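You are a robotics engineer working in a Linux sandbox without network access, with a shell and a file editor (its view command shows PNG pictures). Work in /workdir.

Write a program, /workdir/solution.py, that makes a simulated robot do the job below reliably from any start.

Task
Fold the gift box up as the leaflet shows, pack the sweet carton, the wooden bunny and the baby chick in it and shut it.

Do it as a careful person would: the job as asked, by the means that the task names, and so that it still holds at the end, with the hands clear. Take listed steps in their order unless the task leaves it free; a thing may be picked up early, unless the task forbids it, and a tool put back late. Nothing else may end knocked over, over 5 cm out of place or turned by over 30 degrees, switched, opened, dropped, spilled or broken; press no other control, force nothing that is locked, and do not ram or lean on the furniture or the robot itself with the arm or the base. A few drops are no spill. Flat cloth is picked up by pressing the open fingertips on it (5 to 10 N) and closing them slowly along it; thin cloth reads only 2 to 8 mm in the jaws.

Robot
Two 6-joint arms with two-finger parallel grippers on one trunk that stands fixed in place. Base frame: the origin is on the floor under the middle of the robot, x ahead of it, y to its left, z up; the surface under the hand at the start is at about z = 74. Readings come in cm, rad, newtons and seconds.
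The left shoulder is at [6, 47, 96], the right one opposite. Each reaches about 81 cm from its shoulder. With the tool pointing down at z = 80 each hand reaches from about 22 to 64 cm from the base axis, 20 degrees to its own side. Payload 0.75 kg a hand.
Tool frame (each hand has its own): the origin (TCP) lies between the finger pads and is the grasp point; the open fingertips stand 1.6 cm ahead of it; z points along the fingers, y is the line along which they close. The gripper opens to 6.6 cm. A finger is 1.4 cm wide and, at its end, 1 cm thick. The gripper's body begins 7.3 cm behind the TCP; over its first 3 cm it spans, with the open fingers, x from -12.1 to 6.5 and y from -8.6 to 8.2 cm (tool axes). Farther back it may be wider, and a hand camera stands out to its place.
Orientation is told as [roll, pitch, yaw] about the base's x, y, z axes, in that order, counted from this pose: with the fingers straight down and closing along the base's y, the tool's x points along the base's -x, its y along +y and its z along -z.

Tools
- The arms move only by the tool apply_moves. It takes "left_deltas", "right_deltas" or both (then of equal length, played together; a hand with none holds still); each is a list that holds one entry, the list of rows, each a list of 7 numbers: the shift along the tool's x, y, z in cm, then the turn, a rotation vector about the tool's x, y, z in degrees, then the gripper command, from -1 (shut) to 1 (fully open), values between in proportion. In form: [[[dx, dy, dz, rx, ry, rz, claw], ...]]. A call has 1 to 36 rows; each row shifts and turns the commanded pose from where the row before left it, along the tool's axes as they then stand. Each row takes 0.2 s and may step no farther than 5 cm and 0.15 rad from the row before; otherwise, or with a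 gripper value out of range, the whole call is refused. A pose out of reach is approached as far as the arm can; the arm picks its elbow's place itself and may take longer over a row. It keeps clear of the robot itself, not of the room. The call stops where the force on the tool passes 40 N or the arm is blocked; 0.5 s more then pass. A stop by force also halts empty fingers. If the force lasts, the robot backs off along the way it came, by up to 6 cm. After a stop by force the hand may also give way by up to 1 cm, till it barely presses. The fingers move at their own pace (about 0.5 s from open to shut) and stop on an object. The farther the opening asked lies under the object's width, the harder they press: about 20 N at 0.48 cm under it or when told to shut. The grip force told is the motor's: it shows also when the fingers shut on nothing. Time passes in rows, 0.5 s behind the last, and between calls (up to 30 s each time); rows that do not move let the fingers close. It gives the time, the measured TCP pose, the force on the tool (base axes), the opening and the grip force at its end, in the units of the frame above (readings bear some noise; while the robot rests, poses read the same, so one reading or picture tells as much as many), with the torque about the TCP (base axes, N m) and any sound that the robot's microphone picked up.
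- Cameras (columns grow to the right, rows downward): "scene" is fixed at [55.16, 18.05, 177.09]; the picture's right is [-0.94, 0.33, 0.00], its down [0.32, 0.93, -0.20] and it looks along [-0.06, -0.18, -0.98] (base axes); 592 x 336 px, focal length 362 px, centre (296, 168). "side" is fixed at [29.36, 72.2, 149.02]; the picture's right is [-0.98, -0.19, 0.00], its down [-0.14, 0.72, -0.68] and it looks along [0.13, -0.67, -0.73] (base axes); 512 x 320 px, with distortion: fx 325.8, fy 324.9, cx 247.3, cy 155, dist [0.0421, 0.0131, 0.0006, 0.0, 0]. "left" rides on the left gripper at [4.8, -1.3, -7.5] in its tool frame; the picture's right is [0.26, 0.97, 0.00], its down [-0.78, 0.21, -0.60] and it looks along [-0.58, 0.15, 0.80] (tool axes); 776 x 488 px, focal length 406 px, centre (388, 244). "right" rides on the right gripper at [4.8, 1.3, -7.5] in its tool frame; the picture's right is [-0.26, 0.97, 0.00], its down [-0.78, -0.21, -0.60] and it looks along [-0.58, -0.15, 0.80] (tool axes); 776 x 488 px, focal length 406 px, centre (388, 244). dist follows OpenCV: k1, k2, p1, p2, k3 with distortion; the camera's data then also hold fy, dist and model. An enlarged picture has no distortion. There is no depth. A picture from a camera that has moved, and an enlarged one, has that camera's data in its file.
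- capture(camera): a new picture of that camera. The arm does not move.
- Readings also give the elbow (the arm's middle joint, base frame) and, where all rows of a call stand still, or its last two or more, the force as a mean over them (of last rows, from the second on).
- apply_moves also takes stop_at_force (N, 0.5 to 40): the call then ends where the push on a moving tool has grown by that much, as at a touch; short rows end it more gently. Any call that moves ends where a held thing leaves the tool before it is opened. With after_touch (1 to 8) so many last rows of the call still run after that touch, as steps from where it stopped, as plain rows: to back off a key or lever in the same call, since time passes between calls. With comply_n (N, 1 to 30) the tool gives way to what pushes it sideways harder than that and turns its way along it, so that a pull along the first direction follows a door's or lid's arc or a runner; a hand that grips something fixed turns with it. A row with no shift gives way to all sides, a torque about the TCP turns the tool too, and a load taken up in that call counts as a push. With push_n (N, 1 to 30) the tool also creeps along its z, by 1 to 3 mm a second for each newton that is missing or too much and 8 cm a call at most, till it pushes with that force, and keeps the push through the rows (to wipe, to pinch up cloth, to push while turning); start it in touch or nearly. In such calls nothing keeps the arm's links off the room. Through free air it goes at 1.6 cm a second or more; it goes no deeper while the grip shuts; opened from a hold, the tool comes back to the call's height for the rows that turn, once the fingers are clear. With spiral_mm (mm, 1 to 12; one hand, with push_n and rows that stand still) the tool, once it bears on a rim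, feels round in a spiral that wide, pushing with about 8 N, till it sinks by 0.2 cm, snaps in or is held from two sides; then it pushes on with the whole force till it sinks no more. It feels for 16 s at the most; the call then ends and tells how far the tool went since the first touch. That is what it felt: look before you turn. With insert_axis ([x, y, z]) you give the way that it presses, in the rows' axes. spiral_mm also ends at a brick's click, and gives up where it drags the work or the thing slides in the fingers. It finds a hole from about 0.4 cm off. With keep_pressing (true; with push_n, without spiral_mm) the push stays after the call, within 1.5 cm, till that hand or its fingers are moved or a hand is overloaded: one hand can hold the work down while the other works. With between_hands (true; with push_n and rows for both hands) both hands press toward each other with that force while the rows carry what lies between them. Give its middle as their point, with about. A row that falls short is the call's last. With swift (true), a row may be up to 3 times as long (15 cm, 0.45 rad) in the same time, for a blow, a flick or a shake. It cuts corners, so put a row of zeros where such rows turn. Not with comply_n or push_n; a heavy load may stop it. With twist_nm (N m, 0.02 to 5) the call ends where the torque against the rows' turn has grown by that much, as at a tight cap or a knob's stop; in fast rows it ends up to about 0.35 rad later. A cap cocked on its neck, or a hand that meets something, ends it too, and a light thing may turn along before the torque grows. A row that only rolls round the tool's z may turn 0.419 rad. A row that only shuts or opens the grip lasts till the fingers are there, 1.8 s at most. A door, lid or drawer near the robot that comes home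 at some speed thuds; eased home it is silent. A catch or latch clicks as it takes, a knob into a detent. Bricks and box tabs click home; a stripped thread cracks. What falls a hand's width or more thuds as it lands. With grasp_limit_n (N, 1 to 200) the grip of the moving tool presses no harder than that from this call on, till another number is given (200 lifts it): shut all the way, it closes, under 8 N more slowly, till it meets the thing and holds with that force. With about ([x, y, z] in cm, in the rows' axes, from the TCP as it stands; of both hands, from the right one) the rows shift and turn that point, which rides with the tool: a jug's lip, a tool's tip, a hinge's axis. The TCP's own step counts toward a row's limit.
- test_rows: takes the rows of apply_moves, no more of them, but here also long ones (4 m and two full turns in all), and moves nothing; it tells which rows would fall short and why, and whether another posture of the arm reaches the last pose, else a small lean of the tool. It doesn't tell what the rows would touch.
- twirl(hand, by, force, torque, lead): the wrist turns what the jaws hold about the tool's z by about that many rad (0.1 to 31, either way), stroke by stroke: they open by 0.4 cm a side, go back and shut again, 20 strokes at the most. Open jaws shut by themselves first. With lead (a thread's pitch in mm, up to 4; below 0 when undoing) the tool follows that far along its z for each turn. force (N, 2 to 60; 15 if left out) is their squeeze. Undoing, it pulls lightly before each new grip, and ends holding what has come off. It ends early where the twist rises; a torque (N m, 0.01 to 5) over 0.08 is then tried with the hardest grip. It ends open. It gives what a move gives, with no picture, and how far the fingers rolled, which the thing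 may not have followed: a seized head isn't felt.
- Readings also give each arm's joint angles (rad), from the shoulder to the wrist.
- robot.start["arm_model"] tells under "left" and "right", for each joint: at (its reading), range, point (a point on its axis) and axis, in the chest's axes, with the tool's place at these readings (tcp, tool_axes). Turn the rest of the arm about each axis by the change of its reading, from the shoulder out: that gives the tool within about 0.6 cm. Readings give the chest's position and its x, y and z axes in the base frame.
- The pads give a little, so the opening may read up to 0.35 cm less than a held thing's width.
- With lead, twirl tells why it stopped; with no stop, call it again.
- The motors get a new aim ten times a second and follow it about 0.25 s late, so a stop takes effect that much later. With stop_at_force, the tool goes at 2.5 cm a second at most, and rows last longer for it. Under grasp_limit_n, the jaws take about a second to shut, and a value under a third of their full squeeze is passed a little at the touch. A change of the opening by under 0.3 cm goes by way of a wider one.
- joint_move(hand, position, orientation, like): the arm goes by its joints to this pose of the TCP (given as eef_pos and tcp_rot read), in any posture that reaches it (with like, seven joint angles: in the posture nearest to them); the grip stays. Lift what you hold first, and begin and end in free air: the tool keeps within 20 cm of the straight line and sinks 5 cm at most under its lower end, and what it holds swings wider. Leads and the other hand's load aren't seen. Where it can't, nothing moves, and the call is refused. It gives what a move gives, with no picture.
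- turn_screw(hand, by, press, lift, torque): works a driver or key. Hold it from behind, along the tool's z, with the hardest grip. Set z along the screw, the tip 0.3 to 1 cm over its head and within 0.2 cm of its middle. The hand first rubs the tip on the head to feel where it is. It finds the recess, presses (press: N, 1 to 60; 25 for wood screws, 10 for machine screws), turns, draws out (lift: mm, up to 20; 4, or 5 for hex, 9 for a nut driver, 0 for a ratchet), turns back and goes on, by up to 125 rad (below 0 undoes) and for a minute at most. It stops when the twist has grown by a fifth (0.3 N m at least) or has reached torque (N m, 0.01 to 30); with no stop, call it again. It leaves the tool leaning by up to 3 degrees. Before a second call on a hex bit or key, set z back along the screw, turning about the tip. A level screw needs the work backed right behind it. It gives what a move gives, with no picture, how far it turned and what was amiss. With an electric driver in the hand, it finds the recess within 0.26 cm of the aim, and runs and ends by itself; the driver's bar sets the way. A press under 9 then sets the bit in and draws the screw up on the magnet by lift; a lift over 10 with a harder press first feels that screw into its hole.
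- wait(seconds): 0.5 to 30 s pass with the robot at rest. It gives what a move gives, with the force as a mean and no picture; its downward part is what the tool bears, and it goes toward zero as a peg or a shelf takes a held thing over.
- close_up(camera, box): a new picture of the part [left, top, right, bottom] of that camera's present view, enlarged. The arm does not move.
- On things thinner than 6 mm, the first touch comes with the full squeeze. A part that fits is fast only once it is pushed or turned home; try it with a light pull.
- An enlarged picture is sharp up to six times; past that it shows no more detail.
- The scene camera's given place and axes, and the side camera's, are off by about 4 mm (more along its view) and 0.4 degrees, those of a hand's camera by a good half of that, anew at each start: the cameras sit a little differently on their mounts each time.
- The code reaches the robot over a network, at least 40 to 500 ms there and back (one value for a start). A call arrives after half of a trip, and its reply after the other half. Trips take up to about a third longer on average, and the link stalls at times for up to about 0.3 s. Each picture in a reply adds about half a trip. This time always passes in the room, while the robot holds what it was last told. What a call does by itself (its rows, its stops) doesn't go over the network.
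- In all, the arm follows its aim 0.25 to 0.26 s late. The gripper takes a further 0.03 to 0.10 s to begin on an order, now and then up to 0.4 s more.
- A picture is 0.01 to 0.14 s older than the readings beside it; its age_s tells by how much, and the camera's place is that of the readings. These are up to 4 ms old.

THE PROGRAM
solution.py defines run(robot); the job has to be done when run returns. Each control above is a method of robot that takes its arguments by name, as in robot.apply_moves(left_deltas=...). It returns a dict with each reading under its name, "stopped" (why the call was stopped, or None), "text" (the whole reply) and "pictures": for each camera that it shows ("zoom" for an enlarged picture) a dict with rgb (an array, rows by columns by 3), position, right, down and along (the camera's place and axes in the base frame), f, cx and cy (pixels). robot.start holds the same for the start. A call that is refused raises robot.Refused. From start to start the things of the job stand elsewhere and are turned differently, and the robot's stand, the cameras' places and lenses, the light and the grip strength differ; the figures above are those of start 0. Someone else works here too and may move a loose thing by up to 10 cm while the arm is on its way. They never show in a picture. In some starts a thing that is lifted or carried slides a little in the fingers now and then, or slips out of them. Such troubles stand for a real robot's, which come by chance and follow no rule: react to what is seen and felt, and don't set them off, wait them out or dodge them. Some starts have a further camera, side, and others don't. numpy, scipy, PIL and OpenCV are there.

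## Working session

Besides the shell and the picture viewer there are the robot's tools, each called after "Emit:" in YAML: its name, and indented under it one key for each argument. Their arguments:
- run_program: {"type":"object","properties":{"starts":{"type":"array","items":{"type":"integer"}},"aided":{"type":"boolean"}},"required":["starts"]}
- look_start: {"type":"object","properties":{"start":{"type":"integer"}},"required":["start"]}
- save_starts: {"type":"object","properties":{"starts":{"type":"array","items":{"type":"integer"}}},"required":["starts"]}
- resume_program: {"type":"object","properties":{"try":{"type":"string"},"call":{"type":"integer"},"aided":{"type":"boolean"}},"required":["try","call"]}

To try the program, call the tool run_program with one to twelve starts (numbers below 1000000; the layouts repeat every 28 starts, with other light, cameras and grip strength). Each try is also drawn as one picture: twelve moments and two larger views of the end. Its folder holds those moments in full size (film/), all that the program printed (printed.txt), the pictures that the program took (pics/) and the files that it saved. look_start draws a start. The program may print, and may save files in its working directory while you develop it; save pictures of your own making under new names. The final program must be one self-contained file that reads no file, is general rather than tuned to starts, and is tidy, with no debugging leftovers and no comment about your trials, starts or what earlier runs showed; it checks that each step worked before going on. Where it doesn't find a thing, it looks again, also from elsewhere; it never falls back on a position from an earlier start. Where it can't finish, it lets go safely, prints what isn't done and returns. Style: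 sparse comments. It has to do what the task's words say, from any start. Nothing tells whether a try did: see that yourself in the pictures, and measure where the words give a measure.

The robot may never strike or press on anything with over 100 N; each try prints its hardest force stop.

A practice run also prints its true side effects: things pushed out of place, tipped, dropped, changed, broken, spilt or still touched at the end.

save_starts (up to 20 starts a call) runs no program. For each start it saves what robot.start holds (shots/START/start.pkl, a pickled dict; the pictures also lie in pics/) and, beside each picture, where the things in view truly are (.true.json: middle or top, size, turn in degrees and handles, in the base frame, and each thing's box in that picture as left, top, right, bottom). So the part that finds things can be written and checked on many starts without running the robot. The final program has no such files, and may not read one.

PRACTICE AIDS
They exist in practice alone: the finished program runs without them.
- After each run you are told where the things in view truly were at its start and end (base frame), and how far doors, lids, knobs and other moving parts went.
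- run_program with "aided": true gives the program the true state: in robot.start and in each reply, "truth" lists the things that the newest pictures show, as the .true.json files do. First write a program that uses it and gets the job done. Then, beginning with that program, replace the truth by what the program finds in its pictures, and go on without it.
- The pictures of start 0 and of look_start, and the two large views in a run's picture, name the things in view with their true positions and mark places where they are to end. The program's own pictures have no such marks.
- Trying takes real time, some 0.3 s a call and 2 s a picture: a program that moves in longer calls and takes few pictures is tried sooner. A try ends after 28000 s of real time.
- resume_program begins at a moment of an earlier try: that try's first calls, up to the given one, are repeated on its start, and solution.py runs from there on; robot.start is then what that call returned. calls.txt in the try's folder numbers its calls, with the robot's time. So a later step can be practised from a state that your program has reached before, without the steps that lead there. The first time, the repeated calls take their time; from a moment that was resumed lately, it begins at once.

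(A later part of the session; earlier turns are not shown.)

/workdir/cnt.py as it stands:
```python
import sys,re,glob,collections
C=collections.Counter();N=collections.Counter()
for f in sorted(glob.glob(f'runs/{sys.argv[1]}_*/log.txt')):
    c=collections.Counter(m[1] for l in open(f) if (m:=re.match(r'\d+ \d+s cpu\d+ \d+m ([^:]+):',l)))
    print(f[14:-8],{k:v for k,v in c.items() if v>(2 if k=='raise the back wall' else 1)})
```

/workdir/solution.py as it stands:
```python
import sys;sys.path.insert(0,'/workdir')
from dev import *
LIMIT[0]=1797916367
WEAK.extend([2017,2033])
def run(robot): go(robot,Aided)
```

```bash
cd /workdir && ls runs | tail -40 | tr '\n' ' ' && mkdir -p snap/085 && cp m_*.py dev.py snap/085/ && ./mk Aided 58 "3025,3037,3046" && cat solution.py
```

```text
079_start1003 079_start1017 079_start13 079_start24 079_start3 079_start30 080_start1003 080_start1016 080_start1017 080_start1022 080_start1031 080_start24 080_start3 080_start30 081_start2016 081_start2018 081_start2019 081_start2020 081_start2021 081_start2028 081_start2029 081_start2031 081_start2032 081_start2037 081_start2039 081_start2040 082_start0 083_start1 084_start2017 084_start2019 084_start2023 084_start2025 084_start2029 084_start2033 084_start2035 084_start2037 084_start2038 084_start2039 084_start2041 084_start2042 import sys;sys.path.insert(0,'/workdir')
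from dev import *
LIMIT[0]=1797920523
WEAK.extend([3025,3037,3046])
def run(robot): go(robot,Aided)
```

Emit:
run_program:
  starts: [3024,3025,3026,3028,3029,3036,3037,3039,3040,3046,3047,3048]
  aided: true

```text
start 3024: the program ran to its end; ended at 1287 s after 551 calls; force stops 0; side effects: none; picture: runs/085_start3024/film.png
truly, at the start (base frame, cm): gift box middle [36.9, 21.0, 74.1], turned -96.0 degrees; sweet carton middle [56.2, -12.0, 75.5], turned -46.0 degrees; gift box inside top [37.3, 21.0, 74.2], turned -96.0 degrees; wooden bunny middle [50.6, -18.0, 75.3], turned -136.0 degrees; baby chick middle [44.6, -23.3, 76.1], turned -46.0 degrees; gift box front wall middle [28.6, 22.0, 74.1], turned to -0.0 degrees (shut 90.0, open 0.0); gift box right front ear middle [27.5, 10.8, 74.1], turned to -0.0 degrees (shut 90.0, open 0.0); gift box right outer wall middle [35.5, 9.0, 74.1], turned to -0.0 degrees (shut 90.0, open 0.0); gift box right wall top middle [35.2, 5.8, 74.1], turned to 0.0 degrees (shut 90.0, open 0.0); gift box right inner wall middle [34.8, 2.6, 74.1], turned to 0.0 degrees (shut 90.0, open 0.0); gift box back wall middle [45.2, 20.1, 74.1], turned to -0.0 degrees (shut 90.0, open 0.0); gift box right back ear middle [43.8, 9.0, 74.1], turned to 0.0 degrees (shut 90.0, open 0.0); gift box left front ear middle [30.0, 33.1, 74.1], turned to -0.0 degrees (shut 90.0, open 0.0); gift box left outer wall middle [38.2, 33.1, 74.1], turned to -0.0 degrees (shut 90.0, open 0.0); gift box left back ear middle [46.3, 31.2, 74.1], turned to 0.0 degrees (shut 90.0, open 0.0); gift box left wall top middle [38.6, 36.3, 74.1], turned to 0.0 degrees (shut 90.0, open 0.0)
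truly, at the end (base frame, cm): gift box middle [34.8, 1.8, 74.1], turned -78.0 degrees; sweet carton middle [36.9, -3.4, 75.3], turned 12.0 degrees; gift box inside top [35.1, 1.9, 74.2], turned -78.0 degrees; wooden bunny middle [34.9, 1.1, 75.1], turned 86.0 degrees; baby chick middle [34.2, 6.9, 75.9], turned -90.0 degrees; gift box right wall top middle [36.5, -6.9, 80.1], turned to 89.3 degrees (shut 90.0, open 0.0); gift box left wall top middle [33.0, 10.5, 80.1], turned to 88.1 degrees (shut 90.0, open 0.0); gift box right front ear middle [33.5, -7.5, 77.0], turned to 89.5 degrees (shut 90.0, open 0.0); gift box right outer wall middle [36.6, -7.1, 77.1], turned to 89.5 degrees (shut 90.0, open 0.0); gift box left outer wall middle [32.9, 10.7, 77.1], turned to 89.5 degrees (shut 90.0, open 0.0); gift box right lid wing middle [36.7, -6.2, 77.6], turned to 90.3 degrees (shut 90.0, open 0.0); gift box right inner wall middle [36.5, -6.6, 77.2], turned to 90.0 degrees (shut 90.0, open 0.0); gift box left lid wing middle [33.4, 9.9, 77.6], turned to 89.5 degrees (shut 90.0, open 0.0); gift box left back ear middle [36.0, 11.1, 77.0], turned to 89.5 degrees (shut 90.0, open 0.0); gift box left inner wall middle [33.0, 10.2, 77.2], turned to 91.2 degrees (shut 90.0, open 0.0); gift box left front ear middle [30.0, 9.9, 77.0], turned to 89.5 degrees (shut 90.0, open 0.0)
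truly, parts that move: gift box front wall turns from 90 (shut) to 0 (open) degrees: -0 at the start, -0.1 to 144.8 on the way, 88.8 at the end; gift box right front ear turns from 90 (shut) to 0 (open) degrees: -0 at the start, -7.8 to 148.6 on the way, 89.5 at the end; gift box right outer wall turns from 90 (shut) to 0 (open) degrees: -0 at the start, -0.1 to 90.5 on the way, 89.5 at the end; gift box right wall top turns from 90 (shut) to 0 (open) degrees: 0 at the start, -0.6 to 97.8 on the way, 89.3 at the end; gift box right inner wall turns from 90 (shut) to 0 (open) degrees: 0 at the start, 0 to 107.8 on the way, 90 at the end; gift box back wall turns from 90 (shut) to 0 (open) degrees: -0 at the start, -0 to 91 on the way, 87.9 at the end; gift box right back ear turns from 90 (shut) to 0 (open) degrees: 0 at the start, -6.5 to 148.7 on the way, 89.5 at the end; gift box left front ear turns from 90 (shut) to 0 (open) degrees: -0 at the start, -7.8 to 144.2 on the way, 89.5 at the end

start 3025: the program ran to its end; ended at 1399 s after 650 calls; force stops 0; side effects: none; picture: runs/085_start3025/film.png
truly, at the start (base frame, cm): gift box middle [32.3, 12.7, 74.1], turned -102.0 degrees; sweet carton middle [46.5, -21.9, 75.5], turned -67.0 degrees; gift box inside top [32.7, 12.6, 74.2], turned -102.0 degrees; wooden bunny middle [39.1, -25.5, 75.3], turned -157.0 degrees; baby chick middle [31.6, -28.3, 76.1], turned -67.0 degrees; gift box back wall middle [40.4, 10.9, 74.1], turned to -0.0 degrees (shut 90.0, open 0.0); gift box front wall middle [24.1, 14.5, 74.1], turned to 0.0 degrees (shut 90.0, open 0.0); gift box right outer wall middle [29.7, 0.9, 74.1], turned to -0.0 degrees (shut 90.0, open 0.0); gift box right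 back ear middle [37.9, 0.0, 74.1], turned to 0.0 degrees (shut 90.0, open 0.0); gift box right wall top middle [29.0, -2.3, 74.1], turned to 0.0 degrees (shut 90.0, open 0.0); gift box left outer wall middle [34.8, 24.5, 74.1], turned to -0.0 degrees (shut 90.0, open 0.0); gift box right front ear middle [21.9, 3.5, 74.1], turned to -0.0 degrees (shut 90.0, open 0.0); gift box left back ear middle [42.6, 21.9, 74.1], turned to 0.0 degrees (shut 90.0, open 0.0); gift tray middle [39.1, -25.0, 74.5], turned -67.0 degrees; gift box lid middle [48.5, 9.2, 74.1], turned to -0.0 degrees (shut 90.0, open 0.0); gift box left front ear middle [26.6, 25.4, 74.1], turned to -0.0 degrees (shut 90.0, open 0.0)
truly, at the end (base frame, cm): gift box middle [32.3, -0.6, 74.1], turned -80.0 degrees; sweet carton middle [34.2, -6.4, 75.3], turned -167.0 degrees; gift box inside top [32.7, -0.5, 74.2], turned -80.0 degrees; wooden bunny middle [33.8, -0.8, 75.1], turned -75.0 degrees; baby chick middle [32.2, 4.3, 75.9], turned 92.0 degrees; blue t-shirt middle [31.1, -63.8, 76.3]; checked napkin middle [51.5, -60.1, 75.5]; gift tray middle [39.1, -25.0, 74.5], turned -67.0 degrees
truly, parts that move: gift box back wall turns from 90 (shut) to 0 (open) degrees: -0 at the start, -0 to 89.5 on the way, 86 at the end; gift box front wall turns from 90 (shut) to 0 (open) degrees: 0 at the start, 0 to 143.9 on the way, 88.4 at the end; gift box right outer wall turns from 90 (shut) to 0 (open) degrees: -0 at the start, -0.1 to 90.5 on the way, 89.5 at the end; gift box right back ear turns from 90 (shut) to 0 (open) degrees: 0 at the start, -6.5 to 149.8 on the way, 89.4 at the end; gift box right wall top turns from 90 (shut) to 0 (open) degrees: 0 at the start, -0.6 to 96 on the way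, 88.8 at the end; gift box left outer wall turns from 90 (shut) to 0 (open) degrees: -0 at the start, -0.2 to 91.1 on the way, 89.5 at the end; gift box right front ear turns from 90 (shut) to 0 (open) degrees: -0 at the start, -6.5 to 143.3 on the way, 89.5 at the end; gift box left back ear turns from 90 (shut) to 0 (open) degrees: 0 at the start, -1.2 to 144.5 on the way, 89.4 at the end

start 3026: the program ran to its end; ended at 1376 s after 625 calls; force stops 0; side effects: none; picture: runs/085_start3026/film.png
truly, at the start (base frame, cm): gift box middle [28.3, 2.4, 74.1], turned -115.0 degrees; sweet carton middle [41.9, -26.7, 75.5], turned -64.0 degrees; gift box inside top [28.6, 2.2, 74.2], turned -115.0 degrees; wooden bunny middle [34.7, -30.7, 75.3], turned -154.0 degrees; baby chick middle [27.3, -33.9, 76.1], turned -64.0 degrees; gift tray middle [34.7, -30.3, 74.5], turned -64.0 degrees; gift box back wall middle [35.8, -1.2, 74.1], turned to -0.0 degrees (shut 90.0, open 0.0); gift box front wall middle [20.7, 6.0, 74.1], turned to 0.0 degrees (shut 90.0, open 0.0); gift box right outer wall middle [23.1, -8.5, 74.1], turned to -0.0 degrees (shut 90.0, open 0.0); gift box left outer wall middle [33.4, 13.4, 74.1], turned to -0.0 degrees (shut 90.0, open 0.0); gift box right back ear middle [30.9, -11.2, 74.1], turned to 0.0 degrees (shut 90.0, open 0.0); gift box left back ear middle [40.4, 9.0, 74.1], turned to 0.0 degrees (shut 90.0, open 0.0); gift box left front ear middle [25.6, 16.0, 74.1], turned to -0.0 degrees (shut 90.0, open 0.0); gift box right wall top middle [21.7, -11.4, 74.1], turned to 0.0 degrees (shut 90.0, open 0.0); gift box lid middle [43.2, -4.7, 74.1], turned to -0.0 degrees (shut 90.0, open 0.0); gift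 box left wall top middle [34.8, 16.3, 74.1], turned to 0.0 degrees (shut 90.0, open 0.0)
truly, at the end (base frame, cm): gift box middle [36.5, 2.0, 74.1], turned -82.0 degrees; sweet carton middle [37.9, -3.9, 75.3], turned 8.0 degrees; gift box inside top [36.9, 2.0, 74.2], turned -82.0 degrees; wooden bunny middle [36.5, 1.0, 75.1], turned 97.0 degrees; baby chick middle [36.7, 7.2, 75.9], turned 161.0 degrees; blue t-shirt middle [26.0, -68.8, 76.3]; checked napkin middle [46.5, -65.1, 75.5]; gift tray middle [34.6, -30.3, 74.5], turned -64.0 degrees
truly, parts that move: gift box back wall turns from 90 (shut) to 0 (open) degrees: -0 at the start, -0.1 to 91.7 on the way, 85.4 at the end; gift box front wall turns from 90 (shut) to 0 (open) degrees: 0 at the start, 0 to 141.5 on the way, 89.3 at the end; gift box right outer wall turns from 90 (shut) to 0 (open) degrees: -0 at the start, -0.1 to 90.4 on the way, 89.5 at the end; gift box left outer wall turns from 90 (shut) to 0 (open) degrees: -0 at the start, -0.1 to 90.5 on the way, 89.5 at the end; gift box right back ear turns from 90 (shut) to 0 (open) degrees: 0 at the start, -6.4 to 151.3 on the way, 89.4 at the end; gift box left back ear turns from 90 (shut) to 0 (open) degrees: 0 at the start, -1.2 to 148.2 on the way, 89.4 at the end; gift box left front ear turns from 90 (shut) to 0 (open) degrees: -0 at the start, -4.3 to 152 on the way, 89.5 at the end; gift box right wall top turns from 90 (shut) to 0 (open) degrees: 0 at the start, -0.6 to 98 on the way, 89.7 at the end

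start 3028: the program ran to its end; ended at 1452 s after 636 calls; force stops 0; side effects: none; picture: runs/085_start3028/film.png
truly, at the start (base frame, cm): gift box middle [36.9, 14.2, 74.1], turned -91.0 degrees; sweet carton middle [61.8, -23.1, 75.5], turned -143.0 degrees; gift box inside top [37.3, 14.2, 74.2], turned -91.0 degrees; wooden bunny middle [56.5, -16.8, 75.3], turned 127.0 degrees; baby chick middle [52.1, -10.1, 76.1], turned -143.0 degrees; gift box right inner wall middle [36.7, -4.3, 74.1], turned to 0.0 degrees (shut 90.0, open 0.0); gift box right wall top middle [36.7, -1.1, 74.1], turned to 0.0 degrees (shut 90.0, open 0.0); gift tray middle [57.0, -16.7, 74.5], turned -143.0 degrees; gift box right outer wall middle [36.7, 2.1, 74.1], turned to -0.0 degrees (shut 90.0, open 0.0); gift box front wall middle [28.5, 14.3, 74.1], turned to -0.0 degrees (shut 90.0, open 0.0); gift box right front ear middle [28.6, 3.1, 74.1], turned to -0.0 degrees (shut 90.0, open 0.0); gift box right back ear middle [44.9, 3.0, 74.1], turned to 0.0 degrees (shut 90.0, open 0.0); gift box left front ear middle [28.8, 25.5, 74.1], turned to -0.0 degrees (shut 90.0, open 0.0); gift box left outer wall middle [37.0, 26.3, 74.1], turned to -0.0 degrees (shut 90.0, open 0.0); gift box right lid wing middle [53.5, 3.6, 74.1], turned to 0.0 degrees (shut 90.0, open 0.0); gift box back wall middle [45.2, 14.1, 74.1], turned to -0.0 degrees (shut 90.0, open 0.0)
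truly, at the end (base frame, cm): gift box middle [34.4, 6.5, 74.1], turned -89.0 degrees; sweet carton middle [35.0, 0.8, 75.3], turned -179.0 degrees; gift box inside top [34.8, 6.6, 74.2], turned -89.0 degrees; wooden bunny middle [34.0, 6.0, 75.1], turned 83.0 degrees; baby chick middle [35.8, 13.7, 75.5], turned 168.0 degrees; blue t-shirt middle [41.0, -58.8, 76.3]; gift box left lid wing middle [36.5, 14.8, 85.1], turned to 91.6 degrees (shut 90.0, open 0.0)
truly, parts that move: gift box right inner wall turns from 90 (shut) to 0 (open) degrees: 0 at the start, -0.2 to 93.7 on the way, 87.6 at the end; gift box right wall top turns from 90 (shut) to 0 (open) degrees: 0 at the start, -0.6 to 99.6 on the way, 91.7 at the end; gift box right outer wall turns from 90 (shut) to 0 (open) degrees: -0 at the start, -1.4 to 90.4 on the way, 89.6 at the end; gift box front wall turns from 90 (shut) to 0 (open) degrees: -0 at the start, -0 to 143.6 on the way, 89.1 at the end; gift box right front ear turns from 90 (shut) to 0 (open) degrees: -0 at the start, -6.3 to 146 on the way, 89.5 at the end; gift box right back ear turns from 90 (shut) to 0 (open) degrees: 0 at the start, -6.5 to 148.6 on the way, 89.5 at the end; gift box left front ear turns from 90 (shut) to 0 (open) degrees: -0 at the start, -6.3 to 148.4 on the way, 89.5 at the end; gift box left outer wall turns from 90 (shut) to 0 (open) degrees: -0 at the start, -0.1 to 90.4 on the way, 89.6 at the end

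start 3029: the program ran to its end; ended at 1330 s after 542 calls; force stops 0; side effects: none; picture: runs/085_start3029/film.png
truly, at the start (base frame, cm): gift box middle [34.9, 8.1, 74.1], turned -87.0 degrees; sweet carton middle [54.2, -16.2, 75.5], turned -12.0 degrees; gift box inside top [35.3, 8.1, 74.2], turned -87.0 degrees; wooden bunny middle [52.9, -24.3, 75.3], turned -102.0 degrees; baby chick middle [50.8, -32.0, 76.1], turned -12.0 degrees; gift box front wall middle [26.6, 7.7, 74.1], turned to 0.0 degrees (shut 90.0, open 0.0); gift tray middle [52.5, -24.0, 74.5], turned -12.0 degrees; gift box back wall middle [43.2, 8.5, 74.1], turned to -0.0 degrees (shut 90.0, open 0.0); gift box left outer wall middle [34.3, 20.2, 74.1], turned to -0.0 degrees (shut 90.0, open 0.0); gift box right outer wall middle [35.5, -4.0, 74.1], turned to -0.0 degrees (shut 90.0, open 0.0); gift box left front ear middle [26.2, 18.9, 74.1], turned to -0.0 degrees (shut 90.0, open 0.0); gift box right front ear middle [27.2, -3.5, 74.1], turned to -0.0 degrees (shut 90.0, open 0.0); gift box left back ear middle [42.5, 19.7, 74.1], turned to 0.0 degrees (shut 90.0, open 0.0); gift box right back ear middle [43.6, -2.7, 74.1], turned to 0.0 degrees (shut 90.0, open 0.0); gift box left wall top middle [34.2, 23.4, 74.1], turned to 0.0 degrees (shut 90.0, open 0.0); gift box right wall top middle [35.6, -7.2, 74.1], turned to 0.0 degrees (shut 90.0, open 0.0)
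truly, at the end (base frame, cm): gift box middle [37.6, 1.1, 74.1], turned -80.0 degrees; sweet carton middle [39.5, -4.0, 75.3], turned 11.0 degrees; gift box inside top [38.0, 1.2, 74.2], turned -80.0 degrees; wooden bunny middle [39.2, 1.8, 75.1], turned -81.0 degrees; baby chick middle [50.8, -32.0, 76.1], turned -12.0 degrees; blue t-shirt middle [36.0, -68.8, 76.3]; checked napkin middle [56.5, -65.1, 75.5]
truly, parts that move: gift box front wall turns from 90 (shut) to 0 (open) degrees: 0 at the start, 0 to 132.6 on the way, 89.5 at the end; gift box back wall turns from 90 (shut) to 0 (open) degrees: -0 at the start, -0 to 91.1 on the way, 86.1 at the end; gift box left outer wall turns from 90 (shut) to 0 (open) degrees: -0 at the start, -0.1 to 90.4 on the way, 89.6 at the end; gift box right outer wall turns from 90 (shut) to 0 (open) degrees: -0 at the start, -0.4 to 90.4 on the way, 89.5 at the end; gift box left front ear turns from 90 (shut) to 0 (open) degrees: -0 at the start, -0 to 147.1 on the way, 89.5 at the end; gift box right front ear turns from 90 (shut) to 0 (open) degrees: -0 at the start, -0 to 146.6 on the way, 89.5 at the end; gift box left back ear turns from 90 (shut) to 0 (open) degrees: 0 at the start, -1.3 to 147.4 on the way, 89.4 at the end; gift box right back ear turns from 90 (shut) to 0 (open) degrees: 0 at the start, -6.4 to 150.2 on the way, 89.4 at the end

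start 3036: the program ran to its end; ended at 1424 s after 568 calls; force stops 0; side effects: none; picture: runs/085_start3036/film.png
truly, at the start (base frame, cm): gift box middle [38.0, 19.7, 74.1], turned -85.0 degrees; sweet carton middle [46.7, -23.0, 75.5], turned 102.0 degrees; gift box inside top [38.4, 19.7, 74.2], turned -85.0 degrees; wooden bunny middle [54.6, -20.8, 75.3], turned 12.0 degrees; baby chick middle [62.5, -19.6, 76.1], turned 102.0 degrees; gift box right front ear middle [30.8, 7.8, 74.1], turned to -0.0 degrees (shut 90.0, open 0.0); gift box right outer wall middle [39.1, 7.7, 74.1], turned to -0.0 degrees (shut 90.0, open 0.0); gift box front wall middle [29.7, 18.9, 74.1], turned to 0.0 degrees (shut 90.0, open 0.0); gift box right wall top middle [39.4, 4.4, 74.1], turned to 0.0 degrees (shut 90.0, open 0.0); gift tray middle [54.5, -21.3, 74.5], turned 102.0 degrees; gift box right inner wall middle [39.7, 1.3, 74.1], turned to 0.0 degrees (shut 90.0, open 0.0); gift box right back ear middle [47.1, 9.3, 74.1], turned to 0.0 degrees (shut 90.0, open 0.0); gift box back wall middle [46.3, 20.5, 74.1], turned to -0.0 degrees (shut 90.0, open 0.0); gift box left front ear middle [28.8, 30.1, 74.1], turned to -0.0 degrees (shut 90.0, open 0.0); gift box left outer wall middle [36.9, 31.8, 74.1], turned to -0.0 degrees (shut 90.0, open 0.0); gift box right lid wing middle [55.6, 10.8, 74.1], turned to 0.0 degrees (shut 90.0, open 0.0)
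truly, at the end (base frame, cm): gift box middle [35.4, 3.3, 74.1], turned -78.0 degrees; sweet carton middle [36.6, -2.4, 75.3], turned 12.0 degrees; gift box inside top [35.8, 3.4, 74.2], turned -78.0 degrees; wooden bunny middle [36.8, 2.2, 75.1], turned -75.0 degrees; baby chick middle [35.3, 8.5, 75.9], turned 114.0 degrees; blue t-shirt middle [36.0, -58.8, 76.3]; checked napkin middle [56.5, -55.1, 75.5]
truly, parts that move: gift box right front ear turns from 90 (shut) to 0 (open) degrees: -0 at the start, -3.8 to 148.9 on the way, 89.5 at the end; gift box right outer wall turns from 90 (shut) to 0 (open) degrees: -0 at the start, -0.2 to 90.4 on the way, 89.5 at the end; gift box front wall turns from 90 (shut) to 0 (open) degrees: 0 at the start, 0 to 141 on the way, 89.3 at the end; gift box right wall top turns from 90 (shut) to 0 (open) degrees: 0 at the start, -0.7 to 97.6 on the way, 89.4 at the end; gift box right inner wall turns from 90 (shut) to 0 (open) degrees: 0 at the start, -0.1 to 108.1 on the way, 90 at the end; gift box right back ear turns from 90 (shut) to 0 (open) degrees: 0 at the start, -6.4 to 150.4 on the way, 89.4 at the end; gift box back wall turns from 90 (shut) to 0 (open) degrees: -0 at the start, -0.3 to 92.4 on the way, 85.2 at the end; gift box left front ear turns from 90 (shut) to 0 (open) degrees: -0 at the start, -3.8 to 147.2 on the way, 89.5 at the end

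start 3037: the program ran to its end; ended at 1327 s after 576 calls; force stops 0; side effects: none; picture: runs/085_start3037/film.png
truly, at the start (base frame, cm): gift box middle [33.5, 16.0, 74.1], turned -76.0 degrees; sweet carton middle [29.9, -26.0, 75.5], turned 126.0 degrees; gift box inside top [33.9, 16.1, 74.2], turned -76.0 degrees; wooden bunny middle [36.3, -20.8, 75.3], turned 36.0 degrees; baby chick middle [43.0, -16.4, 76.1], turned 126.0 degrees; gift tray middle [36.4, -21.3, 74.5], turned 126.0 degrees; gift box front wall middle [25.4, 14.0, 74.1], turned to 0.0 degrees (shut 90.0, open 0.0); gift box back wall middle [41.6, 17.9, 74.1], turned to -0.0 degrees (shut 90.0, open 0.0); gift box right outer wall middle [36.3, 4.2, 74.1], turned to -0.0 degrees (shut 90.0, open 0.0); gift box right front ear middle [28.2, 3.2, 74.1], turned to -0.0 degrees (shut 90.0, open 0.0); gift box right back ear middle [44.1, 7.0, 74.1], turned to 0.0 degrees (shut 90.0, open 0.0); gift box right wall top middle [37.1, 1.1, 74.1], turned to 0.0 degrees (shut 90.0, open 0.0); gift box left outer wall middle [30.6, 27.7, 74.1], turned to -0.0 degrees (shut 90.0, open 0.0); gift box left front ear middle [22.9, 24.9, 74.1], turned to -0.0 degrees (shut 90.0, open 0.0); gift box right inner wall middle [37.8, -2.0, 74.1], turned to 0.0 degrees (shut 90.0, open 0.0); gift box left back ear middle [38.8, 28.8, 74.1], turned to 0.0 degrees (shut 90.0, open 0.0)
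truly, at the end (base frame, cm): gift box middle [31.1, 4.5, 74.1], turned -83.0 degrees; sweet carton middle [32.1, -1.3, 75.3], turned 7.0 degrees; gift box inside top [31.5, 4.6, 74.2], turned -83.0 degrees; wooden bunny middle [30.8, 4.0, 75.1], turned 89.0 degrees; baby chick middle [30.8, 9.5, 75.9], turned 18.0 degrees; gift box right wall top middle [32.2, -4.3, 80.1], turned to 88.3 degrees (shut 90.0, open 0.0); gift box left wall top middle [29.9, 13.3, 80.1], turned to 89.8 degrees (shut 90.0, open 0.0); gift tray middle [36.3, -21.6, 74.5], turned 126.0 degrees; gift box right front ear middle [29.2, -4.7, 77.0], turned to 89.5 degrees (shut 90.0, open 0.0); gift box right outer wall middle [32.3, -4.5, 77.1], turned to 89.5 degrees (shut 90.0, open 0.0); gift box right lid wing middle [32.7, -3.6, 77.6], turned to 89.1 degrees (shut 90.0, open 0.0); gift box right inner wall middle [32.2, -4.0, 77.2], turned to 91.0 degrees (shut 90.0, open 0.0); gift box left outer wall middle [29.9, 13.5, 77.1], turned to 89.5 degrees (shut 90.0, open 0.0); gift box left lid wing middle [30.5, 12.8, 77.6], turned to 89.0 degrees (shut 90.0, open 0.0); gift box right back ear middle [35.4, -3.9, 77.1], turned to 89.4 degrees (shut 90.0, open 0.0); gift box left inner wall middle [30.0, 13.0, 77.2], turned to 89.5 degrees (shut 90.0, open 0.0)
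truly, parts that move: gift box front wall turns from 90 (shut) to 0 (open) degrees: 0 at the start, 0 to 144.4 on the way, 89.2 at the end; gift box back wall turns from 90 (shut) to 0 (open) degrees: -0 at the start, -0 to 90.8 on the way, 85.7 at the end; gift box right outer wall turns from 90 (shut) to 0 (open) degrees: -0 at the start, -0.7 to 90.4 on the way, 89.5 at the end; gift box right front ear turns from 90 (shut) to 0 (open) degrees: -0 at the start, -7.1 to 149.9 on the way, 89.5 at the end; gift box right back ear turns from 90 (shut) to 0 (open) degrees: 0 at the start, -6.4 to 148.6 on the way, 89.4 at the end; gift box right wall top turns from 90 (shut) to 0 (open) degrees: 0 at the start, -0.9 to 93.5 on the way, 88.3 at the end; gift box left outer wall turns from 90 (shut) to 0 (open) degrees: -0 at the start, -0 to 91 on the way, 89.5 at the end; gift box left front ear turns from 90 (shut) to 0 (open) degrees: -0 at the start, -7.1 to 148.9 on the way, 89.5 at the end

start 3039: the program ran to its end; ended at 1280 s after 588 calls; force stops 1, the hardest at 40 N; side effects: none; picture: runs/085_start3039/film.png
truly, at the start (base frame, cm): gift box middle [30.1, 15.3, 74.1], turned -74.0 degrees; sweet carton middle [52.8, 1.5, 75.5], turned -3.0 degrees; gift box inside top [30.5, 15.4, 74.2], turned -74.0 degrees; wooden bunny middle [52.8, -6.7, 75.3], turned -93.0 degrees; baby chick middle [52.0, -14.7, 76.1], turned -3.0 degrees; gift box right inner wall middle [35.2, -2.5, 74.1], turned to 0.0 degrees (shut 90.0, open 0.0); gift box back wall middle [38.2, 17.6, 74.1], turned to -0.0 degrees (shut 90.0, open 0.0); gift box right wall top middle [34.3, 0.5, 74.1], turned to 0.0 degrees (shut 90.0, open 0.0);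 gift box front wall middle [22.1, 13.0, 74.1], turned to 0.0 degrees (shut 90.0, open 0.0); gift box right outer wall middle [33.4, 3.6, 74.1], turned to -0.0 degrees (shut 90.0, open 0.0); gift box left outer wall middle [26.8, 26.9, 74.1], turned to -0.0 degrees (shut 90.0, open 0.0); gift box right front ear middle [25.3, 2.3, 74.1], turned to -0.0 degrees (shut 90.0, open 0.0); gift box right back ear middle [41.1, 6.8, 74.1], turned to 0.0 degrees (shut 90.0, open 0.0); gift box left back ear middle [34.9, 28.3, 74.1], turned to 0.0 degrees (shut 90.0, open 0.0); gift box lid middle [46.1, 19.8, 74.1], turned to -0.0 degrees (shut 90.0, open 0.0); gift box left front ear middle [19.2, 23.8, 74.1], turned to -0.0 degrees (shut 90.0, open 0.0)
truly, at the end (base frame, cm): gift box middle [33.1, 5.0, 74.1], turned -81.0 degrees; sweet carton middle [52.8, 1.1, 75.5], turned -3.0 degrees; gift box inside top [33.5, 5.1, 74.2], turned -81.0 degrees; wooden bunny middle [52.9, -7.1, 75.3], turned -93.0 degrees; baby chick middle [52.0, -15.1, 76.1], turned -3.0 degrees; blue t-shirt middle [31.1, -53.8, 76.3]; checked napkin middle [51.5, -50.1, 75.5]; gift box left lid wing middle [36.6, 16.2, 85.5], turned to 0.4 degrees (shut 90.0, open 0.0); gift box left wall top middle [31.0, 17.7, 79.0], turned to 24.4 degrees (shut 90.0, open 0.0); gift box left inner wall middle [31.4, 15.3, 80.8], turned to 73.3 degrees (shut 90.0, open 0.0)
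truly, parts that move: gift box right inner wall turns from 90 (shut) to 0 (open) degrees: 0 at the start, 0 to 107.7 on the way, 90.4 at the end; gift box back wall turns from 90 (shut) to 0 (open) degrees: -0 at the start, -0 to 91.1 on the way, 90.7 at the end; gift box right wall top turns from 90 (shut) to 0 (open) degrees: 0 at the start, -0.8 to 97.2 on the way, 88.9 at the end; gift box front wall turns from 90 (shut) to 0 (open) degrees: 0 at the start, 0 to 144.2 on the way, 89.1 at the end; gift box right outer wall turns from 90 (shut) to 0 (open) degrees: -0 at the start, -0.1 to 90.4 on the way, 89.6 at the end; gift box left outer wall turns from 90 (shut) to 0 (open) degrees: -0 at the start, -0.1 to 90.5 on the way, 51.4 at the end; gift box right front ear turns from 90 (shut) to 0 (open) degrees: -0 at the start, -6.9 to 148.3 on the way, 89.5 at the end; gift box right back ear turns from 90 (shut) to 0 (open) degrees: 0 at the start, -6.4 to 150.2 on the way, 89.5 at the end

start 3040: the program ran to its end; ended at 1385 s after 590 calls; force stops 0; side effects: none; picture: runs/085_start3040/film.png
truly, at the start (base frame, cm): gift box middle [33.9, 8.1, 74.1], turned -113.0 degrees; sweet carton middle [44.3, -38.0, 75.5], turned 95.0 degrees; gift box inside top [34.3, 7.9, 74.2], turned -113.0 degrees; wooden bunny middle [52.4, -36.8, 75.3], turned 5.0 degrees; baby chick middle [60.4, -36.5, 76.1], turned 95.0 degrees; gift box right outer wall middle [29.1, -3.0, 74.1], turned to -0.0 degrees (shut 90.0, open 0.0); gift box right front ear middle [22.0, 1.1, 74.1], turned to -0.0 degrees (shut 90.0, open 0.0); gift box right wall top middle [27.8, -6.0, 74.1], turned to 0.0 degrees (shut 90.0, open 0.0); gift tray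 middle [52.2, -37.2, 74.5], turned 95.0 degrees; gift box front wall middle [26.3, 11.4, 74.1], turned to 0.0 degrees (shut 90.0, open 0.0); gift box right inner wall middle [26.6, -8.9, 74.1], turned to 0.0 degrees (shut 90.0, open 0.0); gift box right back ear middle [37.0, -5.4, 74.1], turned to 0.0 degrees (shut 90.0, open 0.0); gift box back wall middle [41.6, 4.8, 74.1], turned to -0.0 degrees (shut 90.0, open 0.0); gift box right lid wing middle [45.1, -8.2, 74.1], turned to 0.0 degrees (shut 90.0, open 0.0); gift box left front ear middle [30.8, 21.6, 74.1], turned to -0.0 degrees (shut 90.0, open 0.0); gift box left outer wall middle [38.7, 19.2, 74.1], turned to -0.0 degrees (shut 90.0, open 0.0)
truly, at the end (base frame, cm): gift box middle [35.9, 1.9, 74.1], turned -74.0 degrees; sweet carton middle [38.0, -4.0, 75.3], turned -165.0 degrees; gift box inside top [36.2, 2.0, 74.2], turned -74.0 degrees; wooden bunny middle [36.0, 1.0, 75.1], turned 91.0 degrees; baby chick middle [35.1, 6.7, 75.9], turned 26.0 degrees; blue t-shirt middle [36.0, -68.8, 76.3]; gift tray middle [52.2, -37.2, 74.5], turned 95.0 degrees; checked napkin middle [56.5, -65.1, 75.5]
truly, parts that move: gift box right outer wall turns from 90 (shut) to 0 (open) degrees: -0 at the start, -0.1 to 90.4 on the way, 89.5 at the end; gift box right front ear turns from 90 (shut) to 0 (open) degrees: -0 at the start, -4.2 to 147.7 on the way, 89.5 at the end; gift box right wall top turns from 90 (shut) to 0 (open) degrees: 0 at the start, -0.5 to 99.2 on the way, 88.7 at the end; gift box front wall turns from 90 (shut) to 0 (open) degrees: 0 at the start, 0 to 141.4 on the way, 89.6 at the end; gift box right inner wall turns from 90 (shut) to 0 (open) degrees: 0 at the start, 0 to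 108.5 on the way, 90.6 at the end; gift box right back ear turns from 90 (shut) to 0 (open) degrees: 0 at the start, -6.5 to 150.4 on the way, 89.4 at the end; gift box back wall turns from 90 (shut) to 0 (open) degrees: -0 at the start, -0 to 90.2 on the way, 85.3 at the end; gift box right lid wing turns from 90 (shut) to 0 (open) degrees: 0 at the start, -0.1 to 155.6 on the way, 92.4 at the end

start 3046: the program ran to its end; ended at 1395 s after 602 calls; force stops 0; side effects: none; picture: runs/085_start3046/film.png
truly, at the start (base frame, cm): gift box middle [38.1, 10.8, 74.1], turned -83.0 degrees; sweet carton middle [43.1, -22.4, 75.5], turned -16.0 degrees; gift box inside top [38.5, 10.8, 74.2], turned -83.0 degrees; wooden bunny middle [41.3, -30.5, 75.3], turned -106.0 degrees; baby chick middle [38.7, -38.0, 76.1], turned -16.0 degrees; gift tray middle [40.9, -30.1, 74.5], turned -16.0 degrees; gift box right front ear middle [31.4, -1.4, 74.1], turned to -0.0 degrees (shut 90.0, open 0.0); gift box front wall middle [29.9, 9.7, 74.1], turned to 0.0 degrees (shut 90.0, open 0.0); gift box right outer wall middle [39.6, -1.3, 74.1], turned to -0.0 degrees (shut 90.0, open 0.0); gift box right wall top middle [40.0, -4.5, 74.1], turned to 0.0 degrees (shut 90.0, open 0.0); gift box right inner wall middle [40.4, -7.6, 74.1], turned to 0.0 degrees (shut 90.0, open 0.0); gift box left front ear middle [28.6, 20.9, 74.1], turned to -0.0 degrees (shut 90.0, open 0.0); gift box right back ear middle [47.6, 0.7, 74.1], turned to 0.0 degrees (shut 90.0, open 0.0); gift box back wall middle [46.4, 11.8, 74.1], turned to -0.0 degrees (shut 90.0, open 0.0); gift box left outer wall middle [36.6, 22.8, 74.1], turned to -0.0 degrees (shut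 90.0, open 0.0); blue t-shirt middle [41.0, -68.8, 76.3]
truly, at the end (base frame, cm): gift box middle [35.7, 1.6, 74.1], turned -80.0 degrees; sweet carton middle [37.4, -3.5, 75.3], turned 11.0 degrees; gift box inside top [36.1, 1.7, 74.2], turned -80.0 degrees; wooden bunny middle [35.2, 0.5, 75.1], turned 85.0 degrees; baby chick middle [35.6, 6.6, 75.9], turned 155.0 degrees; gift box right wall top middle [37.3, -7.1, 80.1], turned to 89.5 degrees (shut 90.0, open 0.0); gift box left wall top middle [34.2, 10.4, 80.1], turned to 89.5 degrees (shut 90.0, open 0.0); gift box right front ear middle [34.3, -7.6, 77.0], turned to 89.5 degrees (shut 90.0, open 0.0); gift box right outer wall middle [37.4, -7.3, 77.1], turned to 89.5 degrees (shut 90.0, open 0.0); gift box right lid wing middle [37.6, -6.4, 77.6], turned to 90.0 degrees (shut 90.0, open 0.0); gift box right inner wall middle [37.3, -6.8, 77.2], turned to 89.8 degrees (shut 90.0, open 0.0); gift box left outer wall middle [34.1, 10.6, 77.1], turned to 89.5 degrees (shut 90.0, open 0.0); gift box left lid wing middle [34.7, 9.9, 77.6], turned to 89.0 degrees (shut 90.0, open 0.0); gift box left back ear middle [37.3, 10.9, 77.1], turned to 89.4 degrees (shut 90.0, open 0.0); gift box left inner wall middle [34.2, 10.1, 77.2], turned to 89.8 degrees (shut 90.0, open 0.0); gift tray middle [40.9, -30.1, 74.5], turned -16.0 degrees
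truly, parts that move: gift box right front ear turns from 90 (shut) to 0 (open) degrees: -0 at the start, -0.2 to 147.8 on the way, 89.5 at the end; gift box front wall turns from 90 (shut) to 0 (open) degrees: 0 at the start, 0 to 137.4 on the way, 88.8 at the end; gift box right outer wall turns from 90 (shut) to 0 (open) degrees: -0 at the start, -0.1 to 90.4 on the way, 89.5 at the end; gift box right wall top turns from 90 (shut) to 0 (open) degrees: 0 at the start, -0.6 to 99.7 on the way, 89.5 at the end; gift box right inner wall turns from 90 (shut) to 0 (open) degrees: 0 at the start, -0.2 to 99.5 on the way, 89.8 at the end; gift box left front ear turns from 90 (shut) to 0 (open) degrees: -0 at the start, -0.2 to 148.8 on the way, 89.5 at the end; gift box right back ear turns from 90 (shut) to 0 (open) degrees: 0 at the start, -6.4 to 150.6 on the way, 89.4 at the end; gift box back wall turns from 90 (shut) to 0 (open) degrees: -0 at the start, -0 to 91.5 on the way, 86.5 at the end

start 3047: the program ran to its end; ended at 1368 s after 625 calls; force stops 0; side effects: none; picture: runs/085_start3047/film.png
truly, at the start (base frame, cm): gift box middle [37.1, 17.2, 74.1], turned -82.0 degrees; sweet carton middle [29.5, -20.2, 75.5], turned 83.0 degrees; gift box inside top [37.5, 17.3, 74.2], turned -82.0 degrees; wooden bunny middle [37.7, -20.7, 75.3], turned -7.0 degrees; baby chick middle [45.6, -22.1, 76.1], turned 83.0 degrees; gift box right front ear middle [30.5, 5.0, 74.1], turned to -0.0 degrees (shut 90.0, open 0.0); gift box right outer wall middle [38.8, 5.3, 74.1], turned to -0.0 degrees (shut 90.0, open 0.0); gift box front wall middle [28.8, 16.1, 74.1], turned to 0.0 degrees (shut 90.0, open 0.0); gift box right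 wall top middle [39.2, 2.1, 74.1], turned to 0.0 degrees (shut 90.0, open 0.0); gift box right inner wall middle [39.7, -1.1, 74.1], turned to 0.0 degrees (shut 90.0, open 0.0); gift box right back ear middle [46.7, 7.3, 74.1], turned to 0.0 degrees (shut 90.0, open 0.0); gift box back wall middle [45.4, 18.4, 74.1], turned to -0.0 degrees (shut 90.0, open 0.0); gift tray middle [37.4, -21.1, 74.5], turned 83.0 degrees; gift box left front ear middle [27.4, 27.2, 74.1], turned to -0.0 degrees (shut 90.0, open 0.0); gift box left outer wall middle [35.4, 29.2, 74.1], turned to -0.0 degrees (shut 90.0, open 0.0); gift box right lid wing middle [55.1, 9.2, 74.1], turned to 0.0 degrees (shut 90.0, open 0.0)
truly, at the end (base frame, cm): gift box middle [35.5, 4.3, 74.1], turned -81.0 degrees; sweet carton middle [29.5, -20.2, 75.5], turned 83.0 degrees; gift box inside top [35.9, 4.3, 74.2], turned -81.0 degrees; wooden bunny middle [37.7, -20.7, 75.3], turned -7.0 degrees; baby chick middle [45.6, -22.1, 76.1], turned 83.0 degrees; blue t-shirt middle [31.0, -63.8, 76.3]; checked napkin middle [51.5, -60.1, 75.5]; gift box left inner wall middle [32.8, 22.1, 75.7], turned to 31.2 degrees (shut 90.0, open 0.0); gift tray middle [37.4, -21.1, 74.5], turned 83.0 degrees; gift box left lid wing middle [39.5, 15.5, 85.4], turned to -0.1 degrees (shut 90.0, open 0.0)
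truly, parts that move: gift box right front ear turns from 90 (shut) to 0 (open) degrees: -0 at the start, -42.2 to 149.5 on the way, 89.5 at the end; gift box right outer wall turns from 90 (shut) to 0 (open) degrees: -0 at the start, -1.3 to 90.5 on the way, 89.5 at the end; gift box front wall turns from 90 (shut) to 0 (open) degrees: 0 at the start, 0 to 156.5 on the way, 90 at the end; gift box right wall top turns from 90 (shut) to 0 (open) degrees: 0 at the start, -0.7 to 99.8 on the way, 89 at the end; gift box right inner wall turns from 90 (shut) to 0 (open) degrees: 0 at the start, -0.1 to 108.5 on the way, 90.4 at the end; gift box right back ear turns from 90 (shut) to 0 (open) degrees: 0 at the start, -6.5 to 150.6 on the way, 89.4 at the end; gift box back wall turns from 90 (shut) to 0 (open) degrees: -0 at the start, -0.1 to 90.9 on the way, 85.5 at the end; gift box left front ear turns from 90 (shut) to 0 (open) degrees: -0 at the start, -42.2 to 144.5 on the way, 85.2 at the end

start 3048: the program ran to its end; ended at 1410 s after 572 calls; force stops 0; side effects: none; picture: runs/085_start3048/film.png
truly, at the start (base frame, cm): gift box middle [36.8, 11.9, 74.1], turned -114.0 degrees; sweet carton middle [58.1, -22.1, 75.5], turned -98.0 degrees; gift box inside top [37.2, 11.8, 74.2], turned -114.0 degrees; wooden bunny middle [49.9, -21.4, 75.3], turned 172.0 degrees; baby chick middle [42.0, -19.9, 76.1], turned -98.0 degrees; gift box front wall middle [29.2, 15.3, 74.1], turned to 0.0 degrees (shut 90.0, open 0.0); gift box right outer wall middle [31.9, 0.9, 74.1], turned to -0.0 degrees (shut 90.0, open 0.0); gift box right front ear middle [24.8, 5.0, 74.1], turned to -0.0 degrees (shut 90.0, open 0.0); gift box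 back wall middle [44.4, 8.5, 74.1], turned to -0.0 degrees (shut 90.0, open 0.0); gift box right wall top middle [30.6, -2.1, 74.1], turned to 0.0 degrees (shut 90.0, open 0.0); gift box right back ear middle [39.7, -1.6, 74.1], turned to 0.0 degrees (shut 90.0, open 0.0); gift box left outer wall middle [41.7, 23.0, 74.1], turned to -0.0 degrees (shut 90.0, open 0.0); gift box right inner wall middle [29.3, -5.0, 74.1], turned to 0.0 degrees (shut 90.0, open 0.0); gift box left front ear middle [33.8, 25.5, 74.1], turned to -0.0 degrees (shut 90.0, open 0.0); gift box left back ear middle [48.8, 18.8, 74.1], turned to 0.0 degrees (shut 90.0, open 0.0); gift box left wall top middle [43.0, 25.9, 74.1], turned to 0.0 degrees (shut 90.0, open 0.0)
truly, at the end (base frame, cm): gift box middle [34.3, 4.7, 74.1], turned -82.0 degrees; sweet carton middle [58.1, -22.1, 75.5], turned -98.0 degrees; gift box inside top [34.7, 4.7, 74.2], turned -82.0 degrees; wooden bunny middle [49.9, -21.4, 75.3], turned 172.0 degrees; baby chick middle [42.0, -19.9, 76.1], turned -98.0 degrees; blue t-shirt middle [31.0, -58.8, 76.3]; checked napkin middle [51.5, -55.1, 75.5]; gift box left lid wing middle [38.1, 15.8, 85.4], turned to 0.0 degrees (shut 90.0, open 0.0)
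truly, parts that move: gift box front wall turns from 90 (shut) to 0 (open) degrees: 0 at the start, 0 to 140.4 on the way, 89.2 at the end; gift box right outer wall turns from 90 (shut) to 0 (open) degrees: -0 at the start, -0.1 to 90.5 on the way, 89.5 at the end; gift box right front ear turns from 90 (shut) to 0 (open) degrees: -0 at the start, -3.2 to 149.3 on the way, 89.5 at the end; gift box back wall turns from 90 (shut) to 0 (open) degrees: -0 at the start, -0 to 91.5 on the way, 86.2 at the end; gift box right wall top turns from 90 (shut) to 0 (open) degrees: 0 at the start, -0.5 to 99.4 on the way, 89.7 at the end; gift box right back ear turns from 90 (shut) to 0 (open) degrees: 0 at the start, -6.4 to 150.6 on the way, 89.4 at the end; gift box left outer wall turns from 90 (shut) to 0 (open) degrees: -0 at the start, -0.5 to 90.5 on the way, 89.6 at the end; gift box right inner wall turns from 90 (shut) to 0 (open) degrees: 0 at the start, -0.1 to 108.4 on the way, 89.6 at the end
```

```bash
cd /workdir && for s in 3024 3025 3026 3028 3029 3036 3037 3039 3040 3046 3047 3048; do echo "== $s: $(tail -n 3 runs/085_start$s/log.txt | cut -c1-260 | tr '\n' '|')"; done; python3 cnt.py 085
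```

```text
== 3024: 531 1241s cpu94 52m shut the lid: r1.3 -> Li92 Tu91 box(35.0 1.7 11)|DONE|551 1286s cpu96|
== 3025: END real time is up|pack the carton, pack the chick, shut the lid|650 1399s cpu102|
== 3026: END real time is up|shut the lid|625 1375s cpu111|
== 3028: END real time is up|shut the lid|636 1451s cpu107|
== 3029: END real time is up|pack the chick, shut the lid|542 1329s cpu95|
== 3036: END real time is up|shut the lid|568 1423s cpu95|
== 3037: 557 1281s cpu100 52m shut the lid: r1.3 -> Li93 Tu83 box(31.2 4.8 8)|DONE|576 1326s cpu101|
== 3039: END real time is up|fold the box up, pack the carton, pack the bunny, pack the chick, shut the lid|588 1279s cpu97|
== 3040: END real time is up|shut the lid|590 1384s cpu102|
== 3046: 582 1347s cpu93 54m shut the lid: r1.2 -> Li94 Tu90 box(36.0 1.6 10)|DONE|602 1394s cpu94|
== 3047: END real time is up|fold the box up, pack the carton, pack the bunny, pack the chick, shut the lid|625 1368s cpu104|
== 3048: END real time is up|pack the carton, pack the bunny, pack the chick, shut the lid|572 1410s cpu111|
3024 {}
3025 {'lift the back wall': 2, 'shut the lid': 7}
3026 {'lift the back wall': 4}
3028 {'lift the back wall': 2, 'lift the front wall': 2, 'lift the left side': 2, 'pack the chick': 3}
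3029 {'lift the back wall': 2, 'crease the right side': 2, 'roll the right side in': 2, 'crease the left side': 2, 'roll the left side in': 2}
3036 {'lift the back wall': 3}
3037 {'lift the back wall': 2}
3039 {'lift the back wall': 2, 'move the box for the front wall': 2, 'lift the front wall': 2, 'crease the left side': 4, 'roll the left side in': 4}
3040 {'lift the back wall': 2, 'lift the left side': 2, 'pack the bunny': 2}
3046 {'lift the back wall': 2, 'lift the front wall': 2}
3047 {'lift the back wall': 7, 'fold the front': 2, 'move the box for the right side': 2, 'fold the left back ear': 2, 'crease the right side': 2, 'roll the right side in': 2, 'lift the left side': 2}
3048 {'lift the back wall': 7}
```

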